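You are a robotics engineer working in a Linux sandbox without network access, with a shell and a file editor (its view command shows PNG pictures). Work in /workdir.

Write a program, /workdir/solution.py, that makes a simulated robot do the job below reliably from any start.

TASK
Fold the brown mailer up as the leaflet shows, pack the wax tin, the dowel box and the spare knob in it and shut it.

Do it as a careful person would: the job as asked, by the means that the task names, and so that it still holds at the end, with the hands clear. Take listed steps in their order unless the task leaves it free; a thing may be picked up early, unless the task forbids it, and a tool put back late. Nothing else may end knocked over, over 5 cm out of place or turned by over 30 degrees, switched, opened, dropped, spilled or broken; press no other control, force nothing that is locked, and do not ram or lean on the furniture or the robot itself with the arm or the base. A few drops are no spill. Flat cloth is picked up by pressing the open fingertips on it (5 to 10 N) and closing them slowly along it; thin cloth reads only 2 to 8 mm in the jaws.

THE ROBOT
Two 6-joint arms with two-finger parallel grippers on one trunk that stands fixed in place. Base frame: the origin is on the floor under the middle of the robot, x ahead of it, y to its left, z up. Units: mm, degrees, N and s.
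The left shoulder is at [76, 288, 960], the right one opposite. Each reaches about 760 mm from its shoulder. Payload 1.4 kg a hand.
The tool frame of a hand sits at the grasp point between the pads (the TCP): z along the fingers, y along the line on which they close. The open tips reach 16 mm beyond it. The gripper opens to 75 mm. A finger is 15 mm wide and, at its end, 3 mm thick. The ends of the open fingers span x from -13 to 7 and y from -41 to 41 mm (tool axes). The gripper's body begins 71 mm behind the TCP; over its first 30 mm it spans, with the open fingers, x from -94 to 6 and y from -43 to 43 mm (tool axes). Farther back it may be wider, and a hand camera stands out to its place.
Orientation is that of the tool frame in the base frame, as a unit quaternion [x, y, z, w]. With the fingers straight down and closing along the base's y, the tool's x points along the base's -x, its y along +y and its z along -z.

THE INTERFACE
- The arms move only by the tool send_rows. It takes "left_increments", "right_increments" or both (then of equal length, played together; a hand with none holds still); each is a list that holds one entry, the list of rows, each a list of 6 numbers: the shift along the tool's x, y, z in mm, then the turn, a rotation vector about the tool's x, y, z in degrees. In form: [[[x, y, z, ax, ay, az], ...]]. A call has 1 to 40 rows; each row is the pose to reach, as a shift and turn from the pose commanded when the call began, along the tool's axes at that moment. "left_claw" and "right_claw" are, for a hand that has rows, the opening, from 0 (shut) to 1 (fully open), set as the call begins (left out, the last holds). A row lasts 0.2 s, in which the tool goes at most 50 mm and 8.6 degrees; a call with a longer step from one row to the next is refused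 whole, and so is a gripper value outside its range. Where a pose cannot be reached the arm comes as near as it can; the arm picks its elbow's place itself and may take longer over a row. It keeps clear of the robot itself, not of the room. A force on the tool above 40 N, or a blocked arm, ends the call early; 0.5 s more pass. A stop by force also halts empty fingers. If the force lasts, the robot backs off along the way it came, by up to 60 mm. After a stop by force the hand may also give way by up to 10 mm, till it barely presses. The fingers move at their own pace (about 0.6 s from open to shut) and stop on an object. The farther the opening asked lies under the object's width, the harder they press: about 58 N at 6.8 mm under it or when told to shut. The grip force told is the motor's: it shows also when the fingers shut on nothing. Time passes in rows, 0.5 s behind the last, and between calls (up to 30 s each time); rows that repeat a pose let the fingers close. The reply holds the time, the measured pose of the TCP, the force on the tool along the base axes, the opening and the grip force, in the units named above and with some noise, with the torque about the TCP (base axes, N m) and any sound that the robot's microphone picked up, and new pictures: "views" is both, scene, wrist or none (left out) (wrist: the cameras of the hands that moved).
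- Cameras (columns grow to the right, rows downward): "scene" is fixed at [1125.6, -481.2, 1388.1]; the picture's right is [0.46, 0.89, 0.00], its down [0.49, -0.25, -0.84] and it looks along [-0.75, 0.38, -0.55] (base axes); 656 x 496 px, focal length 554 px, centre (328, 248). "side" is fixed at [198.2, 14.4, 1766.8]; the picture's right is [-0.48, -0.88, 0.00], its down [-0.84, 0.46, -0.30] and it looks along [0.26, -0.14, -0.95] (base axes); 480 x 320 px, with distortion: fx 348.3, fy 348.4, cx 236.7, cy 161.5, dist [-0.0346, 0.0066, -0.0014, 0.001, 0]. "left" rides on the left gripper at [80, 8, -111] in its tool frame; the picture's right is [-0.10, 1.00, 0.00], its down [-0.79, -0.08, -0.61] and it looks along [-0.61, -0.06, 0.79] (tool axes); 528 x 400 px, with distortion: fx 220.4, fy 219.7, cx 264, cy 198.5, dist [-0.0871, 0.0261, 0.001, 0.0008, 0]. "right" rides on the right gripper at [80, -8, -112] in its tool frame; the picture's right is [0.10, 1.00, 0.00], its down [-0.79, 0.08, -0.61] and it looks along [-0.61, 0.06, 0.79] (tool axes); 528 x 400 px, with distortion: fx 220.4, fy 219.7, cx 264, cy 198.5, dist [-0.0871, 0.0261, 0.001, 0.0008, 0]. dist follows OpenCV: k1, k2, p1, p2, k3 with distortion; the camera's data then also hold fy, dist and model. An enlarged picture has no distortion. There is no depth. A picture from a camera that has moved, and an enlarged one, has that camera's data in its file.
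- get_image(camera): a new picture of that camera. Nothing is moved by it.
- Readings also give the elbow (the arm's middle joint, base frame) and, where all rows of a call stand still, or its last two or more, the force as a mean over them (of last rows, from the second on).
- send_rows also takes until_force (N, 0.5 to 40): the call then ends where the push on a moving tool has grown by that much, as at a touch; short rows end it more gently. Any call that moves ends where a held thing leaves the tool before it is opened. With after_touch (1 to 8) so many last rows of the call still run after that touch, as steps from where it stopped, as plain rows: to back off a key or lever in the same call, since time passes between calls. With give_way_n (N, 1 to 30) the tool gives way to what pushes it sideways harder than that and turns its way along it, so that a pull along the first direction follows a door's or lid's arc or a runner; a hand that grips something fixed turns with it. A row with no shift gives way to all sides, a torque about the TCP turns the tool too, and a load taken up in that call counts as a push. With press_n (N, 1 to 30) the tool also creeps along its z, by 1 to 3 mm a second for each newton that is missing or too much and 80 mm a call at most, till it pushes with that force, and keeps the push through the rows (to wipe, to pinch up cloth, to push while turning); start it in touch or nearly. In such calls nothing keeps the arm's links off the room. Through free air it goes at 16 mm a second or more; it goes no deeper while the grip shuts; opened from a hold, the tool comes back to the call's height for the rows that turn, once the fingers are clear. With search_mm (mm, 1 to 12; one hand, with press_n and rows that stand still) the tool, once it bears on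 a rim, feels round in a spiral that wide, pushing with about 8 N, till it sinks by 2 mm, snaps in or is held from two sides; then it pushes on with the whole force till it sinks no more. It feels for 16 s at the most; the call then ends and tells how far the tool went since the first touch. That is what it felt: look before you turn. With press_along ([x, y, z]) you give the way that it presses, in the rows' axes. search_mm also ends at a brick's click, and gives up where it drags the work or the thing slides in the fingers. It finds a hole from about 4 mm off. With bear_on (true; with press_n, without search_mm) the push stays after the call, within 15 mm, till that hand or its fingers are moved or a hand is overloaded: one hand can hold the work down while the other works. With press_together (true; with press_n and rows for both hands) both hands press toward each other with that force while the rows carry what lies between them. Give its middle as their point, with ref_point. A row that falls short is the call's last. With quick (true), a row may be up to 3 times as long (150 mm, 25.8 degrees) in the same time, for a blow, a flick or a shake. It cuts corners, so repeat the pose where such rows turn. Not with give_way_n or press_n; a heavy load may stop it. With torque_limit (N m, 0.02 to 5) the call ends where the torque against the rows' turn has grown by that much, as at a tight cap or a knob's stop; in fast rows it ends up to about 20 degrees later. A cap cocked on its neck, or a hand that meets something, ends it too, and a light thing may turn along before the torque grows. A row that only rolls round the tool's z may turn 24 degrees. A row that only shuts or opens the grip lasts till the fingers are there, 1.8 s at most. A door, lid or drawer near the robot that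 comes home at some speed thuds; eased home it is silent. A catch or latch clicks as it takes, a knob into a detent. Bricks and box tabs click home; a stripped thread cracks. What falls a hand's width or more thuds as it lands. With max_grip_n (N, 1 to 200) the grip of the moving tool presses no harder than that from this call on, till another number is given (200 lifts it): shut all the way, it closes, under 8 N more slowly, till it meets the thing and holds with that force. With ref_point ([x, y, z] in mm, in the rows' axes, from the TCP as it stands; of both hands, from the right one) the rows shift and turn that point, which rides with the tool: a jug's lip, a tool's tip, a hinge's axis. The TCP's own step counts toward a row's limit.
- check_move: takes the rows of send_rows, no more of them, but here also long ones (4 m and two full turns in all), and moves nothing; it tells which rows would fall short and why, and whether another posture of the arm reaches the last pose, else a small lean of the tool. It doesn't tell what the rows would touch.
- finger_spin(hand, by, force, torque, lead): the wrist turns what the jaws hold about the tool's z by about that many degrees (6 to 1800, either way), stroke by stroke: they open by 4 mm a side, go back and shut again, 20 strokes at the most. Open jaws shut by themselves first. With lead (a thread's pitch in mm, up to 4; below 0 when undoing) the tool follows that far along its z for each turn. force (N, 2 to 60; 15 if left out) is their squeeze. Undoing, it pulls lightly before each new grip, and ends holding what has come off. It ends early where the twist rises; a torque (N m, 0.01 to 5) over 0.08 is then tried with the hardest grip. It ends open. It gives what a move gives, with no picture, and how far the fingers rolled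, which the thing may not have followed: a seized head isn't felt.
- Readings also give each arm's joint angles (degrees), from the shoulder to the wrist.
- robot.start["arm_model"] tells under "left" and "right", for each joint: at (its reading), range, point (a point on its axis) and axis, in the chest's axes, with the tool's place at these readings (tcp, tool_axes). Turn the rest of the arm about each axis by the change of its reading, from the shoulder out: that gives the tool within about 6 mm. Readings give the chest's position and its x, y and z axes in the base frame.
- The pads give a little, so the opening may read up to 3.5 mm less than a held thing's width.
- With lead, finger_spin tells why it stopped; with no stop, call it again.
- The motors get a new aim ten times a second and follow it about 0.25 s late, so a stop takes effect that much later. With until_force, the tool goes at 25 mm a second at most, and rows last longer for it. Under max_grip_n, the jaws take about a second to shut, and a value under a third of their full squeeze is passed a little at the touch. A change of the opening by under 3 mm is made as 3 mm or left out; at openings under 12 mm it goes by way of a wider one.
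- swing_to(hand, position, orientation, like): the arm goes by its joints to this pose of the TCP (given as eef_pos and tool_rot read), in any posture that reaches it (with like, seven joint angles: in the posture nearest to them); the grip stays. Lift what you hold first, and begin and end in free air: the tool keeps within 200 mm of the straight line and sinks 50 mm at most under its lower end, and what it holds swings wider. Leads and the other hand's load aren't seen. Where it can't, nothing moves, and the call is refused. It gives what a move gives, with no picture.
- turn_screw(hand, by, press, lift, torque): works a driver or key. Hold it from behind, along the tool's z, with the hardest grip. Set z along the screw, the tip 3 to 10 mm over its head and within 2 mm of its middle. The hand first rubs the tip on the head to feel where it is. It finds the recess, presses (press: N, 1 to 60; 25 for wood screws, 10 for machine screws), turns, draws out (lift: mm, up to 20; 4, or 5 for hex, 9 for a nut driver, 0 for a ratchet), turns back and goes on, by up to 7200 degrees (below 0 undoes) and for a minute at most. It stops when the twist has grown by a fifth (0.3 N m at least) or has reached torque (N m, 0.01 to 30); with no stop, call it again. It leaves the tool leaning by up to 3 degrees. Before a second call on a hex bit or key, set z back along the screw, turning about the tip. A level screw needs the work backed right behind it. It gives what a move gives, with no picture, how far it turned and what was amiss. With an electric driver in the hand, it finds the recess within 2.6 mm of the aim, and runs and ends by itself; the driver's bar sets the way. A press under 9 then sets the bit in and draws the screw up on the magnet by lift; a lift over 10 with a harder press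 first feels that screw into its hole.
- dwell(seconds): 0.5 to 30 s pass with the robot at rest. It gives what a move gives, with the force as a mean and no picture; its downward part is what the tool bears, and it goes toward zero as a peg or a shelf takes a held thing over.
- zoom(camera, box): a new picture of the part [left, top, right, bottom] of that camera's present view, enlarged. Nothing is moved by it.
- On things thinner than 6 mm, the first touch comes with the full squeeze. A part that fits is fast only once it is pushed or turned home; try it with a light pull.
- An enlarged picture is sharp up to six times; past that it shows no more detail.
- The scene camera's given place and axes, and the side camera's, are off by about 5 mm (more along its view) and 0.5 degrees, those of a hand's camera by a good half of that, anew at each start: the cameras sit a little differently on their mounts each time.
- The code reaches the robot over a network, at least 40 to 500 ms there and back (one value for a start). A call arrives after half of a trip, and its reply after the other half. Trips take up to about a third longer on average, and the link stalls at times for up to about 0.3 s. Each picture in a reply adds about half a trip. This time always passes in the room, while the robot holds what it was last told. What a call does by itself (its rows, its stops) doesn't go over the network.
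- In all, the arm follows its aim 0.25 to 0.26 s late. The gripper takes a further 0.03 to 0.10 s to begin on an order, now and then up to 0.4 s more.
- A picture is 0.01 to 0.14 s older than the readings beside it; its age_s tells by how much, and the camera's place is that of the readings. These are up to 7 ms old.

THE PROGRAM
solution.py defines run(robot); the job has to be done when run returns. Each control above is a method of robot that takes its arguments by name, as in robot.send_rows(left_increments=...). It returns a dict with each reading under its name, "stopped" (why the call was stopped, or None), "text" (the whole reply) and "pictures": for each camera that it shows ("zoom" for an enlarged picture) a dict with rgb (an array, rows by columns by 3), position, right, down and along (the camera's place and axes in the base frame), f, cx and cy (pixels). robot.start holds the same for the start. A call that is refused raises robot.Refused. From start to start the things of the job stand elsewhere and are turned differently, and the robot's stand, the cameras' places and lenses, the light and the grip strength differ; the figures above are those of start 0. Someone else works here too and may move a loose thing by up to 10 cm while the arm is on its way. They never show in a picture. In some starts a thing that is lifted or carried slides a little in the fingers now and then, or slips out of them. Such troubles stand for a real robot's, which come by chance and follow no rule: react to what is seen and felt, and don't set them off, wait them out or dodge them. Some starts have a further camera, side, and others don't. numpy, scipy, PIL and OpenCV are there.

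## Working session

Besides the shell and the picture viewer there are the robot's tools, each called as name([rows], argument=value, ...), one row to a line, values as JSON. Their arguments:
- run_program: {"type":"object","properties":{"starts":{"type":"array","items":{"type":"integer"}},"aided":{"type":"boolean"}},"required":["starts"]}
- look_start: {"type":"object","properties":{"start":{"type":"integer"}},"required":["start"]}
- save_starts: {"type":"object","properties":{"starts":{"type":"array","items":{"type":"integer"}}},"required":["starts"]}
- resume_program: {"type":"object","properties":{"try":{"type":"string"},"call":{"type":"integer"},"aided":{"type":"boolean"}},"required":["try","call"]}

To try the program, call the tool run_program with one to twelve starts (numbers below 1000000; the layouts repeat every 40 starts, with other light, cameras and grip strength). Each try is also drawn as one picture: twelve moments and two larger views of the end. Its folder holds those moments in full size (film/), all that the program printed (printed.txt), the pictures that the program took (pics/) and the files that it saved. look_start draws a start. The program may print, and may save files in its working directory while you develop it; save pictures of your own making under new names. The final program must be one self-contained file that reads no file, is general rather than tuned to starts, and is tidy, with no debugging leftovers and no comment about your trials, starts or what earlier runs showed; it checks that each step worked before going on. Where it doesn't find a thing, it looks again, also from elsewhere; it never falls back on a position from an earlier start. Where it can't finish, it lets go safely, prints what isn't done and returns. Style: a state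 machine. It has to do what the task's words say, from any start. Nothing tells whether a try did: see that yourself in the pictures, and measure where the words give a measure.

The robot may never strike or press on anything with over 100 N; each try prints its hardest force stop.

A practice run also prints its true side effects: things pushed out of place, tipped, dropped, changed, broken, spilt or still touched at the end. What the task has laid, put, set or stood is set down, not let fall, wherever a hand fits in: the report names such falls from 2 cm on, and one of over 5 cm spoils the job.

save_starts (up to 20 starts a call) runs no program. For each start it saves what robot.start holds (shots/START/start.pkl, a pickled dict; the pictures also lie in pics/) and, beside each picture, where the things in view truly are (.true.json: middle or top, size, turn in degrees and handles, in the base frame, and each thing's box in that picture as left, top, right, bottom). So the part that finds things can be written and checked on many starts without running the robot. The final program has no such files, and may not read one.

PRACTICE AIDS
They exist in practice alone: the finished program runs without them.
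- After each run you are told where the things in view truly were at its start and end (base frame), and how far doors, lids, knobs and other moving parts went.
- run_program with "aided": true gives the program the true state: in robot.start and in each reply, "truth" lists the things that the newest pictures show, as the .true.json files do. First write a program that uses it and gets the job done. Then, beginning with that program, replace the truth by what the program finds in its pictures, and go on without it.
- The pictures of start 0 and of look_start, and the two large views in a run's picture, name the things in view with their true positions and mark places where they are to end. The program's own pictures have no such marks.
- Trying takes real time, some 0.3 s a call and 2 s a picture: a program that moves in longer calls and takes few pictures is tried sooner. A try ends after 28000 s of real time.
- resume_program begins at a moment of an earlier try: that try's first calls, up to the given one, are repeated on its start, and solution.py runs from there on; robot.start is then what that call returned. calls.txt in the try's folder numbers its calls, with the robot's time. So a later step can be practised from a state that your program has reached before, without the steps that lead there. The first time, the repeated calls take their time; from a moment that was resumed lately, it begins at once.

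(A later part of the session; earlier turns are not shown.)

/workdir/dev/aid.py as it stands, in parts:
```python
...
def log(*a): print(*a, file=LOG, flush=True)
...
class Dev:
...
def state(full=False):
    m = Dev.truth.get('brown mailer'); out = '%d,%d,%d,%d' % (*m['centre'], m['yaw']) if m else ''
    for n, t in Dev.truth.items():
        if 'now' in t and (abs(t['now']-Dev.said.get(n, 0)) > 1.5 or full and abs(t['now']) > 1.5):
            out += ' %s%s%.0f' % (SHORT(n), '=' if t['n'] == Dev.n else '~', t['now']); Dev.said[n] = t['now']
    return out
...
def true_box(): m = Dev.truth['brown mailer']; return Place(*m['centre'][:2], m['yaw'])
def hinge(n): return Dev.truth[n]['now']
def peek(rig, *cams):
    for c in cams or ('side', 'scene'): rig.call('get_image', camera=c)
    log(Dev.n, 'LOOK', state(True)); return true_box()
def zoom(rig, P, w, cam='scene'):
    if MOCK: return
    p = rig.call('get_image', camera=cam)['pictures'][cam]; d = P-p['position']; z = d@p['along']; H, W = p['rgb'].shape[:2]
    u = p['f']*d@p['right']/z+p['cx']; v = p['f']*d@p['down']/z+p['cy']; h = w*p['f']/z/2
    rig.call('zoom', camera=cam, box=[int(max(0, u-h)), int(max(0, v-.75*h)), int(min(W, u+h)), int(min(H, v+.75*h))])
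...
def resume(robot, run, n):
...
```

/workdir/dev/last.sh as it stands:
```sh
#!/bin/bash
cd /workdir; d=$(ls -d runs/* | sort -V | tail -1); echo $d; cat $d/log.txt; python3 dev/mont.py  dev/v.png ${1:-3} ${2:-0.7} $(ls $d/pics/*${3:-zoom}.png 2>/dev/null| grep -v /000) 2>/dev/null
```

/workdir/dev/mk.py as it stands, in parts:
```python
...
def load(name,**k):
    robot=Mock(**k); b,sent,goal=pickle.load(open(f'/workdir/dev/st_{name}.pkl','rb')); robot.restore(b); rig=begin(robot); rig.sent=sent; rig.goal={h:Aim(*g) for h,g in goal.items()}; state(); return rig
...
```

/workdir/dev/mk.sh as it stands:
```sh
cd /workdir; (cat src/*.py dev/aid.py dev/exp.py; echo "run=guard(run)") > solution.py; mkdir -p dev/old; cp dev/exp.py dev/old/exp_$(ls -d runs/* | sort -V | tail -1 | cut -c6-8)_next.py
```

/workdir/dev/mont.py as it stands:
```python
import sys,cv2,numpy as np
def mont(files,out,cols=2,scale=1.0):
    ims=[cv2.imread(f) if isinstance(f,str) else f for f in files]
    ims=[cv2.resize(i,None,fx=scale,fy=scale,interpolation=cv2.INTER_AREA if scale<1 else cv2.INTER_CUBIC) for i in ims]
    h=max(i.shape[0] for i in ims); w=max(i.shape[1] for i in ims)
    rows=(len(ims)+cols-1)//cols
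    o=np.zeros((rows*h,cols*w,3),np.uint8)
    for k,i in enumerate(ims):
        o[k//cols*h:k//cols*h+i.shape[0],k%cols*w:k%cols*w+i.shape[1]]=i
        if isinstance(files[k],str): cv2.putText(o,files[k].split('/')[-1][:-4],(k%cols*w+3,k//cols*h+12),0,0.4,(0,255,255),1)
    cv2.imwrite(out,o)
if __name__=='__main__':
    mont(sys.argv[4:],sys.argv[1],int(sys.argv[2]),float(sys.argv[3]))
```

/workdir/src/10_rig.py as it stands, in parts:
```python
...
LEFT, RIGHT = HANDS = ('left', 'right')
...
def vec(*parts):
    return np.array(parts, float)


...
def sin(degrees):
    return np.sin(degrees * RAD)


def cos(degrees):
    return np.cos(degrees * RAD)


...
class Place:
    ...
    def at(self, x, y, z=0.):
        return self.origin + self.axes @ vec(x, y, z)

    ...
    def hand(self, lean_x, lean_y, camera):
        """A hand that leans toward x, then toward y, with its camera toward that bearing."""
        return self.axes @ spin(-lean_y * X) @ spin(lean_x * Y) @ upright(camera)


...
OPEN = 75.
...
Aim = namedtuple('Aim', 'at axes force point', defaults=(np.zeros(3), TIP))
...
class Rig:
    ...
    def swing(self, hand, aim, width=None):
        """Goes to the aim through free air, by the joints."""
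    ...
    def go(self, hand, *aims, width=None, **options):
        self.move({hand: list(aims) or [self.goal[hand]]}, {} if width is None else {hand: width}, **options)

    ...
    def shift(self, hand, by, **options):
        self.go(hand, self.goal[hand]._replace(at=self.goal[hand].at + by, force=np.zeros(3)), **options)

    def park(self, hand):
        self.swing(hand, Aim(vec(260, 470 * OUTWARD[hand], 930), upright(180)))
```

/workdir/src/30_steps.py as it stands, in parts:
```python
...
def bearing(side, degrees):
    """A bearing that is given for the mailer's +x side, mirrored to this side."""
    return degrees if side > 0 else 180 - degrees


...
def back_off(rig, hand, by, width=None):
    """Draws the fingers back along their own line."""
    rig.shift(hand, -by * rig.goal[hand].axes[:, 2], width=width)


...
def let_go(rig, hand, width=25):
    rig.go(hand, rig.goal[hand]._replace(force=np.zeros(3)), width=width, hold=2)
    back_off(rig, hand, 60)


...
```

```bash
cd /workdir; cat dev/ortho.py; cat dev/flat.py | head -80; for r in runs/0{03,04,05,06,07,08,09,10,11,12,13,14,18,19,20,21}*; do echo $r $(ls $r/pics | grep -c 'zoom.png') $(ls $r/pics | grep -c 'left.png\|right.png'); done
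```

```text
import json,numpy as np,cv2
def load(f):
    j=json.load(open(f[:-4]+'.json')); j={k:(np.array(v) if isinstance(v,list) else v) for k,v in j.items()}
    j['rgb']=cv2.imread(f)[:,:,::-1].copy(); return j
def proj(p,P):
    d=P-p['position']; z=d@p['along']; x=d@p['right']/z; y=d@p['down']/z
    if 'dist' in p:
        k1,k2,p1,p2,k3=p['dist']; r=x*x+y*y; g=1+k1*r+k2*r*r
        x,y=x*g+2*p1*x*y+p2*(r+2*x*x),y*g+p1*(r+2*y*y)+2*p2*x*y
    return np.stack([p['f']*x+p['cx'],p.get('fy',p['f'])*y+p['cy']],-1)
def ortho(p,x0,x1,y0,y1,res,z=740):
    X,Y=np.meshgrid(np.arange(x1,x0,-res),np.arange(y1,y0,-res),indexing='ij')
    uv=proj(p,np.stack([X,Y,0*X+z],-1)).astype(np.float32)
    return cv2.remap(p['rgb'],uv[...,0],uv[...,1],cv2.INTER_LINEAR)
if __name__=='__main__':
    from mont import mont
    ims=[]
    for s in range(40):
        o=ortho(load(f'shots/{s}/pics/000_side.png'),0,900,-650,650,4)[:,:,::-1].copy()
        o=cv2.convertScaleAbs(o,alpha=110/np.median(o))
        for x in (200,400,600,800): cv2.line(o,(0,(900-x)//4),(8,(900-x)//4),(0,255,255))
        cv2.putText(o,str(s),(5,15),0,.5,(0,255,255))
        ims.append(o)
    mont(ims[:20],'dev/v.png',5); mont(ims[20:],'dev/v2.png',5)
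import pickle,cv2,numpy as np,sys
from scipy.spatial.transform import Rotation as Ro
from scipy.ndimage import map_coordinates
sys.path.insert(0,'dev')
from ortho import proj
np.set_printoptions(precision=2,suppress=True,linewidth=200)
def arc(cx,cy,r,a0,a1,n=5): return [(cx+r*np.cos(a),cy+r*np.sin(a)) for a in np.radians(np.linspace(a0,a1,n))]
HALF=[(0,269.2)]+arc(61.3,247.2,22,90,0)+[(83.3,219.6),(87.4,219.6),(87.4,215.5),(133.5,199),(133.7,165),(130,152),(122,139),(112,126),(100,116),(87.4,111),(93.4,109),(120,106),(145.7,92),(145.7,60),(145.7,56),(149.8,56),(154.6,53.5),(207.7,51),
 (207.7,-51),(154.6,-53.5),(149.8,-56),(145.7,-56),(145.7,-60),(145.7,-92),(120,-106),(93.4,-109),(90,-109.3),(11,-109.3)]+arc(0,-109.3,11,20,90,4)
def samples(step=5):
    P=[];N=[];I=[]
    H=np.array(HALF)
    for sx in (1,-1):
        for i in range(len(H)-1):
            a,b=H[i]*[sx,1],H[i+1]*[sx,1]; L=np.linalg.norm(b-a)
            if L<5: continue
            n=max(1,int(L/step)); d=(b-a)/L
            for k in range(n): P.append(a+(b-a)*(k+.5)/n); N.append(sx*np.array([-d[1],d[0]])); I.append(i)
    P=np.c_[P,np.full(len(P),1.6)]; N=np.c_[N,np.zeros(len(N))]
    return P,N,np.array(I)
def cardness(rgb):
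    f=rgb.astype(np.float32)+4; L=f.mean(2)
    return np.log(f[...,0]/f[...,2])*.5+np.log(f[...,0]/f[...,1]),L
def moved(p,x):
    R=Ro.from_rotvec(np.radians(x[3:])).as_matrix(); q=dict(p); q['position']=p['position']+x[:3]
    for k in ('right','down','along'): q[k]=R@p[k]
    return q
def fit(p,P,N,mask=None,ranges=(30,30,16,16,8,8,4,4,3),x=None):
    C,L=cardness(p['rgb']); x=np.zeros(6) if x is None else x.copy(); H,W=C.shape
    bad=(L<42) if mask is None else mask
    bad=cv2.dilate(bad.astype(np.uint8),np.ones((5,5),np.uint8))
    for rg in ranges:
        q=moved(p,x); uv=proj(q,P); T=np.cross(N,[0,0,1.]); t=proj(q,P+T)-uv; t/=np.linalg.norm(t,axis=1)[:,None]
        n=np.c_[-t[:,1],t[:,0]]; n*=np.sign(((proj(q,P+N)-uv)*n).sum(1))[:,None]
        d=P-q['position']; z=d@q['along']
        ok=(z>20)&(uv[:,0]>3)&(uv[:,0]<W-4)&(uv[:,1]>3)&(uv[:,1]<H-4)&(np.linalg.norm(d,axis=1)<2*z)
        w=max(2,rg//3); s=np.arange(-rg-w,rg+w+.1,.5)
        g=uv[:,None]+n[:,None]*s[None,:,None]
        def samp(I,b=cv2.INTER_LINEAR): return np.mean([cv2.remap(I,(g+k*t[:,None]).astype(np.float32),None,b,borderMode=cv2.BORDER_REPLICATE) for k in (-1.5,0,1.5)],0)
        c=samp(C); b=samp(bad.astype(np.float32))
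        k=np.arange(-2*w,2*w+1); ker=np.sign(k)*(1-np.abs(k)/(2*w+1)); ker/=np.abs(ker).sum()/2
        r=-cv2.filter2D(c,-1,ker[None].astype(np.float32)); r[cv2.dilate(b,np.ones((1,2*w+1),np.uint8))>0]=0
        r=r[:,2*w:-2*w]; ss=s[2*w:-2*w]
        j=np.argmax(r*np.exp(-(ss/rg)**2*.4),1); j=np.clip(j,1,len(ss)-2); i=np.arange(len(j))
        a0,a1,a2=r[i,j-1],r[i,j],r[i,j+1]; off=ss[j]+.5*np.clip(.5*(a0-a2)/np.minimum(a0-2*a1+a2,-1e-6),-1,1)
        ok&=a1>.06
        J=np.stack([((proj(moved(p,x+e*.1),P)-uv)*n).sum(1)*10 for e in np.eye(6)],1)
        dx=np.zeros(6); pri=1/np.array([8,8,8,4,4,4.])**2
        for it in range(8):
            sg=max(.5,rg/4*(2 if it<3 else 1)); e=off-J@dx; ww=ok/(1+(e/sg)**2)**2/sg**2/4
            A=J.T@(J*ww[:,None])+np.diag(pri); dx=np.linalg.solve(A,J.T@(ww*off)-pri*x)
        x+=dx
    e=off-J@dx
    return x,dict(ok=ok,e=e,uv=uv,n=n,off=off,cov=np.linalg.inv(A),mm=e/np.abs(((proj(q,P+N)-uv)*n).sum(1)))
if __name__=='__main__':
    from mont import mont
    D,T=pickle.load(open('runs/021_start9/cal.pkl','rb'))
    a=np.radians(-61.2); M=Ro.from_rotvec([0,0,a]).as_matrix(); P,N,I=samples(); P=P@M.T+[321,111,740]; N=N@M.T
    ims=[]; E={}
    for d in D:
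        p=d['pic']; p['rgb']=cv2.imdecode(p['rgb'],1)
        x,r=fit(p,P,N); d['x']=x; d['cov']=r['cov']; inl=r['ok']&(abs(r['e'])<1.5); d['inl']=inl.sum()/r['ok'].sum()
        print(d['h'],x,np.sqrt(np.diag(r['cov'])),r['ok'].sum(),inl.sum(),'%.2f'%r['e'][inl].std())
        if d['inl']>.8:
            for i,m in zip(I[r['ok']],r['mm'][r['ok']]): E.setdefault(i,[]).append(m)
        im=p['rgb'][:,:,::-1].copy()
        for u,o,g in zip(r['uv'],r['ok'],inl):
            if 0<u[0]<528 and 0<u[1]<400: cv2.circle(im,(int(round(u[0])),int(round(u[1]))),1,(0,255,0) if g else (0,0,255) if o else (255,0,0),-1)
        ims.append(im)
    for i in sorted(E): print(HALF[i],HALF[i+1],len(E[i]),'%.2f'%np.median(E[i]))
    mont(ims[:6]+ims[22:28],'dev/v.png',4,.8)
    pickle.dump(D,open('dev/cal9.pkl','wb'))
runs/003_start2 0 0
runs/004_start35 0 0
runs/005_start20 0 0
runs/006_start20 0 0
runs/007_start20 0 0
runs/008_start12 0 0
runs/009_start3 0 0
runs/010_start20 0 0
runs/011_start3 0 0
runs/012_start3 0 0
runs/013_start3 0 0
runs/014_start9 0 0
runs/018_start9 0 0
runs/019_start9 0 0
runs/020_start9 6 6
runs/021_start9 38 46ls: cannot access 'runs/003_start2/pics': No such file or directory
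ls: cannot access 'runs/003_start2/pics': No such file or directory
ls: cannot access 'runs/004_start35/pics': No such file or directory
ls: cannot access 'runs/004_start35/pics': No such file or directory
ls: cannot access 'runs/005_start20/pics': No such file or directory
ls: cannot access 'runs/005_start20/pics': No such file or directory
ls: cannot access 'runs/006_start20/pics': No such file or directory
ls: cannot access 'runs/006_start20/pics': No such file or directory
ls: cannot access 'runs/007_start20/pics': No such file or directory
ls: cannot access 'runs/007_start20/pics': No such file or directory
ls: cannot access 'runs/008_start12/pics': No such file or directory
ls: cannot access 'runs/008_start12/pics': No such file or directory
ls: cannot access 'runs/009_start3/pics': No such file or directory
ls: cannot access 'runs/009_start3/pics': No such file or directory
ls: cannot access 'runs/010_start20/pics': No such file or directory
ls: cannot access 'runs/010_start20/pics': No such file or directory
ls: cannot access 'runs/011_start3/pics': No such file or directory
ls: cannot access 'runs/011_start3/pics': No such file or directory
ls: cannot access 'runs/012_start3/pics': No such file or directory
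ls: cannot access 'runs/012_start3/pics': No such file or directory
ls: cannot access 'runs/013_start3/pics': No such file or directory
ls: cannot access 'runs/013_start3/pics': No such file or directory
ls: cannot access 'runs/014_start9/pics': No such file or directory
ls: cannot access 'runs/014_start9/pics': No such file or directory
ls: cannot access 'runs/018_start9/pics': No such file or directory
ls: cannot access 'runs/018_start9/pics': No such file or directory
ls: cannot access 'runs/019_start9/pics': No such file or directory
ls: cannot access 'runs/019_start9/pics': No such file or directory
```

```bash
cd /workdir; cat > dev/exp.py <<'E'
def run(robot):
    rig=resume(robot,'044_start9',315); Dev.side=False; Dev.quiet=True; box=true_box()
    let_go(rig,LEFT,40)
    rig.swing(LEFT,Aim(box.at(10,-10,45),box.hand(0,-8,180)),OPEN)
    zoom(rig,box.at(91,0,5),130,'left'); zoom(rig,box.at(91,28,2),55,'left'); zoom(rig,box.at(91,-28,2),55,'left'); rig.shift(LEFT,80*Z); rig.park(LEFT)
    rig.swing(RIGHT,Aim(box.at(-10,-10,45),box.hand(0,-8,0)),OPEN)
    zoom(rig,box.at(-91,0,5),130,'right'); zoom(rig,box.at(-91,28,2),55,'right'); zoom(rig,box.at(-205,0,18),130,'right')
    peek(rig)
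E
sh dev/mk.sh
```

```text
(no output)
```

resume_program(try="044_start9", call=315, aided=true)

```text
start 9: the program ran to its end; ended at 466 s after 20 calls; force stops 0; side effects: care box front is still touched; picture: runs/046_start9/film.png
truly, at the start (base frame, mm): brown mailer middle [321.0, 111.0, 741.0], turned -61.0 degrees; wax tin middle [451.0, 451.0, 750.0], turned 166.0 degrees; brown mailer inside top [325.0, 113.0, 742.0], turned -61.0 degrees; dowel box middle [268.0, -310.0, 750.0], turned -151.0 degrees; spare knob middle [451.0, -114.0, 751.0], turned 59.0 degrees; brown mailer left back ear middle [336.0, 254.0, 741.0], turned to 0.0 degrees (shut 90.0, open 0.0); brown mailer back wall middle [394.0, 151.0, 741.0], turned to -0.0 degrees (shut 90.0, open 0.0); brown mailer left outer wall middle [263.0, 219.0, 741.0], turned to -0.0 degrees (shut 90.0, open 0.0); brown mailer left wall top middle [249.0, 245.0, 741.0], turned to 0.0 degrees (shut 90.0, open 0.0); brown mailer left lid wing middle [416.0, 285.0, 741.0], turned to 0.0 degrees (shut 90.0, open 0.0); brown mailer right front ear middle [306.0, -31.0, 741.0], turned to -0.0 degrees (shut 90.0, open 0.0); brown mailer left inner wall middle [235.0, 270.0, 741.0], turned to 0.0 degrees (shut 90.0, open 0.0); brown mailer lid middle [466.0, 190.0, 741.0], turned to -0.0 degrees (shut 90.0, open 0.0); brown mailer right inner wall middle [408.0, -48.0, 741.0], turned to 0.0 degrees (shut 90.0, open 0.0); brown mailer left front ear middle [193.0, 176.0, 741.0], turned to -0.0 degrees (shut 90.0, open 0.0); brown mailer right wall top middle [394.0, -23.0, 741.0], turned to 0.0 degrees (shut 90.0, open 0.0)
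truly, at the end (base frame, mm): brown mailer middle [407.0, -2.0, 741.0], turned -89.0 degrees; wax tin middle [451.0, 451.0, 750.0], turned 166.0 degrees; brown mailer inside top [411.0, -2.0, 742.0], turned -89.0 degrees; dowel box middle [268.0, -310.0, 750.0], turned -151.0 degrees; brown mailer front wall middle [351.0, -3.0, 768.0], turned to 89.0 degrees (shut 90.0, open 0.0); brown mailer back wall middle [466.0, 0.0, 768.0], turned to 83.2 degrees (shut 90.0, open 0.0); brown mailer left front ear middle [372.0, 96.0, 767.0], turned to 77.4 degrees (shut 90.0, open 0.0); brown mailer lid middle [475.0, 0.0, 849.0], turned to 1.0 degrees (shut 90.0, open 0.0); brown mailer left back ear middle [440.0, 99.0, 769.0], turned to 75.5 degrees (shut 90.0, open 0.0); brown mailer right wall top middle [409.0, -95.0, 796.0], turned to 73.3 degrees (shut 90.0, open 0.0); brown mailer right inner wall middle [409.0, -92.0, 770.0], turned to 105.0 degrees (shut 90.0, open 0.0); brown mailer right front ear middle [377.0, -96.0, 767.0], turned to 89.5 degrees (shut 90.0, open 0.0); brown mailer right outer wall middle [409.0, -98.0, 768.0], turned to 89.6 degrees (shut 90.0, open 0.0); brown mailer left outer wall middle [404.0, 121.0, 745.0], turned to 9.1 degrees (shut 90.0, open 0.0); brown mailer right back ear middle [444.0, -95.0, 769.0], turned to 89.5 degrees (shut 90.0, open 0.0); brown mailer left lid wing middle [473.0, 107.0, 851.0], turned to 0.1 degrees (shut 90.0, open 0.0)
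truly, parts that move: brown mailer left back ear turns from 90 (shut) to 0 (open) degrees: 0 at the start, 0 to 75.5 on the way, 75.5 at the end; brown mailer back wall turns from 90 (shut) to 0 (open) degrees: -0 at the start, -0 to 84.3 on the way, 83.2 at the end; brown mailer left outer wall turns from 90 (shut) to 0 (open) degrees: -0 at the start, -0 to 9.1 on the way, 9.1 at the end; brown mailer left wall top turns from 90 (shut) to 0 (open) degrees: 0 at the start, 0 to 0.1 on the way, 0.1 at the end; brown mailer left lid wing turns from 90 (shut) to 0 (open) degrees: 0 at the start, 0 to 0.1 on the way, 0.1 at the end; brown mailer right front ear turns from 90 (shut) to 0 (open) degrees: -0 at the start, -0 to 89.5 on the way, 89.5 at the end; brown mailer left inner wall turns from 90 (shut) to 0 (open) degrees: 0 at the start, 0 to 0.1 on the way, 0.1 at the end; brown mailer lid turns from 90 (shut) to 0 (open) degrees: -0 at the start, -0 to 1 on the way, 1 at the end
```

```bash
cd /workdir; sh dev/last.sh 3 1 | cut -c1-300
```

```text
runs/046_start9
335 LOOK 407,-2,741,-89 lbe=76 bw=83 low=9 rfe=90 riw=105 lfe=77 rwt=73 fw=89 rbe=90 row=90
```

View /workdir/dev/v.png

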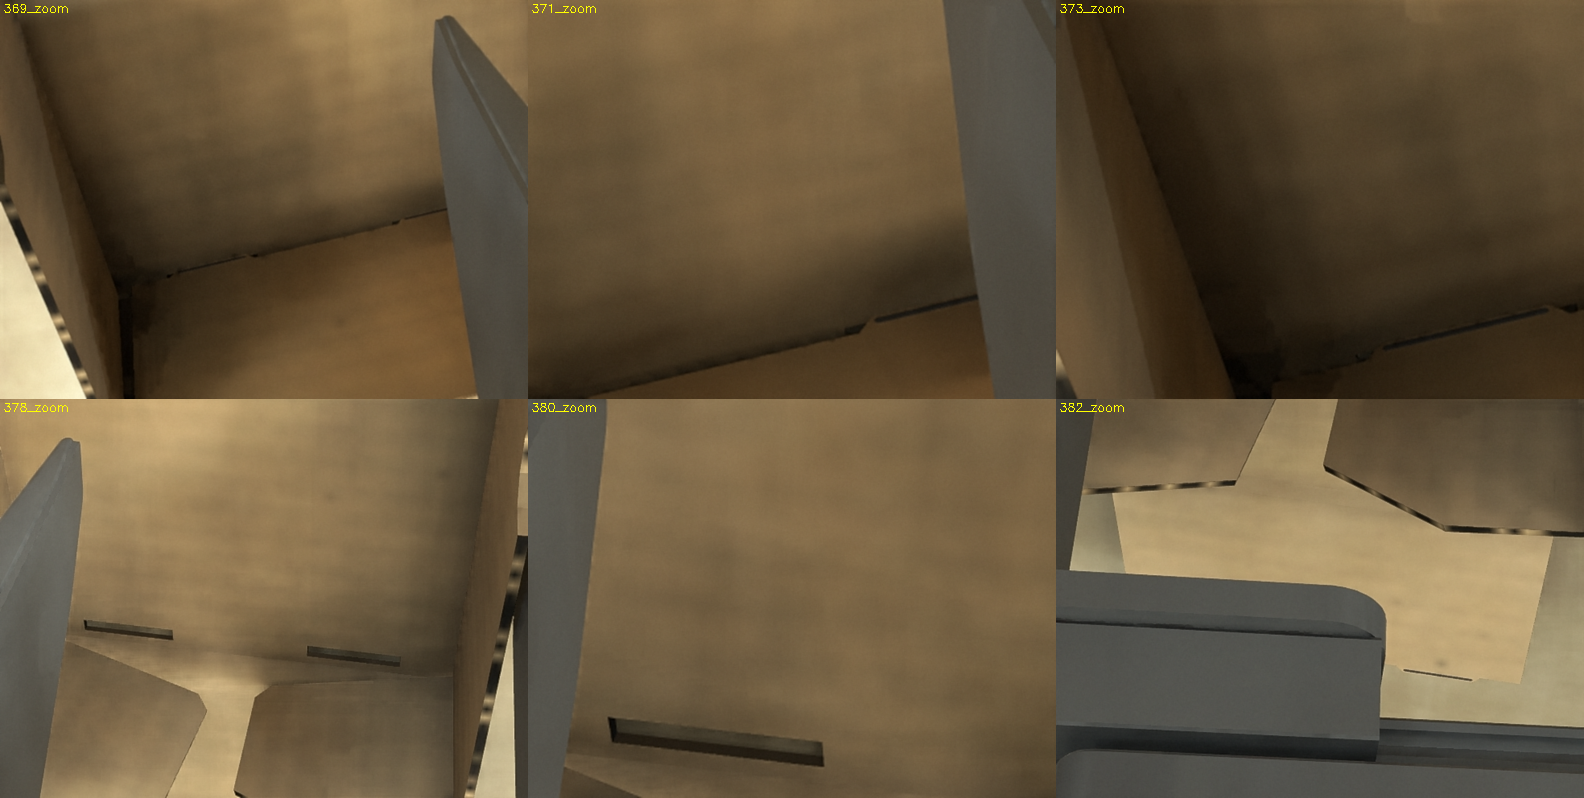

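```bash
cd /workdir; cat > dev/st.py <<'E'
import pickle,sys
def states(run):
    out={}
    with open(f'/workdir/runs/{run}/state.pkl','rb') as f:
        while True:
            try: k,b=pickle.load(f)
            except EOFError: return out
            out[k]=pickle.loads(b)
E
cd dev; python3 - <<'E'
from st import *
import numpy as np
for run,ks in (('043_start9',(288,291,294)),('044_start9',(297,300,303,306,309,315)),('045_start9',(319,))):
    S=states(run)
    for k in ks:
        T=S[k][3]; a,b,c=[T['right '+n]['now'] for n in ('outer wall','wall top','inner wall')]
        r=np.radians([a,a+b,a+b+c]); x=95.7+54.1*np.cos(r[0])+4.8*np.cos(r[1])+53.1*np.cos(r[2]); z=54.1*np.sin(r[0])+4.8*np.sin(r[1])+53.1*np.sin(r[2])
        print(run,k,a,b,c,'bottom %.2f %.2f'%(x,z),S[k][2]['right_gripper_width'],S[k][2]['right_grip_force'],T['right back ear']['now'],T['back wall']['now'],[k-T['right '+n]['n'] for n in ('outer wall','wall top','inner wall')])
E
```

```text
043_start9 288 89.9 52.2 96.5 bottom 64.34 11.72 30.0 0.0 91.3 79.5 [0, 0, 0]
043_start9 291 90.3 55.9 123.6 bottom 91.24 3.67 5.3 53.5 90.1 80.7 [0, 0, 0]
043_start9 294 89.5 47.8 114.3 bottom 75.88 6.97 30.4 0.4 89.4 81.5 [0, 0, 0]
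044_start9 297 90.5 88.2 34.3 bottom 45.90 25.29 30.0 0.3 92.2 83.9 [0, 0, 0]
044_start9 300 89.8 92.8 55.2 bottom 62.80 8.95 30.0 0.6 90.8 84.6 [0, 0, 0]
044_start9 303 90.4 74.9 105.4 bottom 91.33 2.22 6.1 17.6 90.0 84.3 [0, 0, 0]
044_start9 306 89.6 73.3 105.4 bottom 89.91 2.43 30.0 0.1 89.5 84.3 [0, 0, 0]
044_start9 309 89.6 73.3 105.4 bottom 89.91 2.43 30.0 0.0 89.5 84.3 [0, 0, 0]
044_start9 315 89.6 73.3 105.2 bottom 89.73 2.44 30.0 0.0 89.5 84.3 [3, 1, 0]
045_start9 319 90.4 72.5 105.6 bottom 89.34 2.43 50.2 0.0 89.8 83.9 [0, 0, 0]
```

```bash
cd /workdir; cat > dev/exp.py <<'E'
def bottom(s='right'):
    a,b,c=[hinge(s+' '+n) for n in ('outer wall','wall top','inner wall')]; r=np.radians([a,a+b,a+b+c]); L=vec(54.1,4.8,53.1)
    return '%.1f %.1f %.1f bottom %.2f %.2f'%(a,b,c,95.7+L@np.cos(r),L@np.sin(r))
def run(robot):
    rig=resume(robot,'044_start9',300); Dev.side='right'; Dev.quiet=False; box=true_box(); hand=RIGHT; side=1
    def inner_tip(x, z, outward, forward, gap=30):
        return Aim(box.at(side * x, -5, z), box.hand(side * outward, -forward, bearing(side, -90)), point=vec(0, side * gap / 2, 16))
    rig.go(hand, inner_tip(93, 22, 0, 25, 0), width=0, step=4, hold=5, max_grip_n=22); log(bottom(),rig.reading['right_grip_force'])
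    for g,z in ((22,22),(12,18),(8,14),(5,10),(3,10)):
        rig.go(hand, inner_tip(93, z, 0, 25, 0)._replace(force=12*Z), width=0, step=2, hold=3, max_grip_n=g); log(g,bottom(),rig.reading['right_grip_force'])
    rig.go(hand,inner_tip(93, 12, 0, 25, 0),width=25,hold=3,max_grip_n=200); log(bottom())
    back_off(rig,hand,70); log(bottom()); peek(rig)
E
sh dev/mk.sh
```

```text
(no output)
```

resume_program(try="044_start9", call=300, aided=true)

```text
start 9: the program ran to its end; ended at 451 s after 18 calls; force stops 0; side effects: care box front is still touched; picture: runs/047_start9/film.png
truly, at the start (base frame, mm): brown mailer middle [321.0, 111.0, 741.0], turned -61.0 degrees; wax tin middle [451.0, 451.0, 750.0], turned 166.0 degrees; brown mailer inside top [325.0, 113.0, 742.0], turned -61.0 degrees; dowel box middle [268.0, -310.0, 750.0], turned -151.0 degrees; spare knob middle [451.0, -114.0, 751.0], turned 59.0 degrees; brown mailer left back ear middle [336.0, 254.0, 741.0], turned to 0.0 degrees (shut 90.0, open 0.0); brown mailer back wall middle [394.0, 151.0, 741.0], turned to -0.0 degrees (shut 90.0, open 0.0); brown mailer left outer wall middle [263.0, 219.0, 741.0], turned to -0.0 degrees (shut 90.0, open 0.0); brown mailer left wall top middle [249.0, 245.0, 741.0], turned to 0.0 degrees (shut 90.0, open 0.0); brown mailer left lid wing middle [416.0, 285.0, 741.0], turned to 0.0 degrees (shut 90.0, open 0.0); brown mailer right front ear middle [306.0, -31.0, 741.0], turned to -0.0 degrees (shut 90.0, open 0.0); brown mailer left inner wall middle [235.0, 270.0, 741.0], turned to 0.0 degrees (shut 90.0, open 0.0); brown mailer lid middle [466.0, 190.0, 741.0], turned to -0.0 degrees (shut 90.0, open 0.0); brown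 mailer right inner wall middle [408.0, -48.0, 741.0], turned to 0.0 degrees (shut 90.0, open 0.0); brown mailer left front ear middle [193.0, 176.0, 741.0], turned to -0.0 degrees (shut 90.0, open 0.0); brown mailer right wall top middle [394.0, -23.0, 741.0], turned to 0.0 degrees (shut 90.0, open 0.0)
truly, at the end (base frame, mm): brown mailer middle [393.0, 1.0, 741.0], turned -92.0 degrees; wax tin middle [451.0, 451.0, 750.0], turned 166.0 degrees; brown mailer inside top [397.0, 0.0, 742.0], turned -92.0 degrees; dowel box middle [268.0, -310.0, 750.0], turned -151.0 degrees; brown mailer left front ear middle [365.0, 101.0, 767.0], turned to 77.4 degrees (shut 90.0, open 0.0); brown mailer right wall top middle [389.0, -93.0, 795.0], turned to 88.3 degrees (shut 90.0, open 0.0); brown mailer right front ear middle [357.0, -92.0, 767.0], turned to 89.5 degrees (shut 90.0, open 0.0); brown mailer front wall middle [337.0, 3.0, 768.0], turned to 88.9 degrees (shut 90.0, open 0.0); brown mailer right inner wall middle [389.0, -91.0, 769.0], turned to 92.0 degrees (shut 90.0, open 0.0); brown mailer right outer wall middle [389.0, -95.0, 768.0], turned to 89.5 degrees (shut 90.0, open 0.0); brown mailer right back ear middle [422.0, -94.0, 768.0], turned to 89.5 degrees (shut 90.0, open 0.0); brown mailer left outer wall middle [398.0, 123.0, 745.0], turned to 9.1 degrees (shut 90.0, open 0.0); brown mailer left back ear middle [431.0, 99.0, 768.0], turned to 75.5 degrees (shut 90.0, open 0.0); brown mailer right lid wing middle [449.0, -109.0, 852.0], turned to 1.4 degrees (shut 90.0, open 0.0); brown mailer left wall top middle [400.0, 152.0, 750.0], turned to 0.1 degrees (shut 90.0, open 0.0); brown mailer back wall middle [451.0, -2.0, 768.0], turned to 86.9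 degrees (shut 90.0, open 0.0)
truly, parts that move: brown mailer left back ear turns from 90 (shut) to 0 (open) degrees: 0 at the start, 0 to 75.8 on the way, 75.5 at the end; brown mailer back wall turns from 90 (shut) to 0 (open) degrees: -0 at the start, -0 to 91.9 on the way, 86.9 at the end; brown mailer left outer wall turns from 90 (shut) to 0 (open) degrees: -0 at the start, -0 to 23.6 on the way, 9.1 at the end; brown mailer left wall top turns from 90 (shut) to 0 (open) degrees: 0 at the start, 0 to 0.1 on the way, 0.1 at the end; brown mailer left lid wing turns from 90 (shut) to 0 (open) degrees: 0 at the start, 0 to 0.1 on the way, 0.1 at the end; brown mailer right front ear turns from 90 (shut) to 0 (open) degrees: -0 at the start, -0 to 151.4 on the way, 89.5 at the end; brown mailer left inner wall turns from 90 (shut) to 0 (open) degrees: 0 at the start, 0 to 0.1 on the way, 0.1 at the end; brown mailer lid turns from 90 (shut) to 0 (open) degrees: -0 at the start, -0.2 to 5.4 on the way, 1.4 at the end
```

```bash
cd /workdir; sh dev/last.sh 3 1 | cut -c1-300
```

```text
runs/047_start9
302 run.go r w6 e[ 0  0 -1] F[ 0 -1  0] 393,1,741,-92 lbe=76 bw~85 low=9 rfe=90 riw=105 lfe=77 rwt=75 fw=89 rbe=90 row=90
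90.0 74.9 105.4 bottom 91.34 2.25 21.2
304 run.go r w6 e[-2 -1 -3] F[2 1 6] 393,1,741,-92
22 89.9 75.1 105.3 bottom 91.44 2.24 21.0
   text  heard: click, click
306 run.go r w6 e[-2  0  0] F[-1  0 14] 393,1,741,-92 riw=92 rwt=88
12 90.0 88.4 92.1 bottom 91.37 1.14 12.4
308 run.go r w6 e[-2 -1 -1] F[ 0  0 11] 393,1,741,-92
8 90.0 88.4 92.1 bottom 91.37 1.14 9.8
310 run.go r w6 e[-3 -1 -2] F[1 1 7] 393,1,741,-92
5 90.0 88.5 92.0 bottom 91.37 1.13 4.9
312 run.go r w6 e[-3 -1 -2] F[1 2 8] 393,1,741,-92
3 90.0 88.5 92.0 bottom 91.37 1.13 4.9
314 run.go r w26 e[ 0 -1 -2] F[ 1  0 -3] 393,1,741,-92
89.5 88.3 92.0 bottom 91.19 1.18
316 run.back_off r w26 e[ 1  0 -2] F[ 1  1 -1] 393,1,741,-92
89.5 88.3 92.0 bottom 91.19 1.18
318 LOOK 393,1,741,-92 lbe=76 bw=87 low=9 rfe=90 riw=92 lfe=77 rwt=88 fw=89 rbe=90 row=90
```

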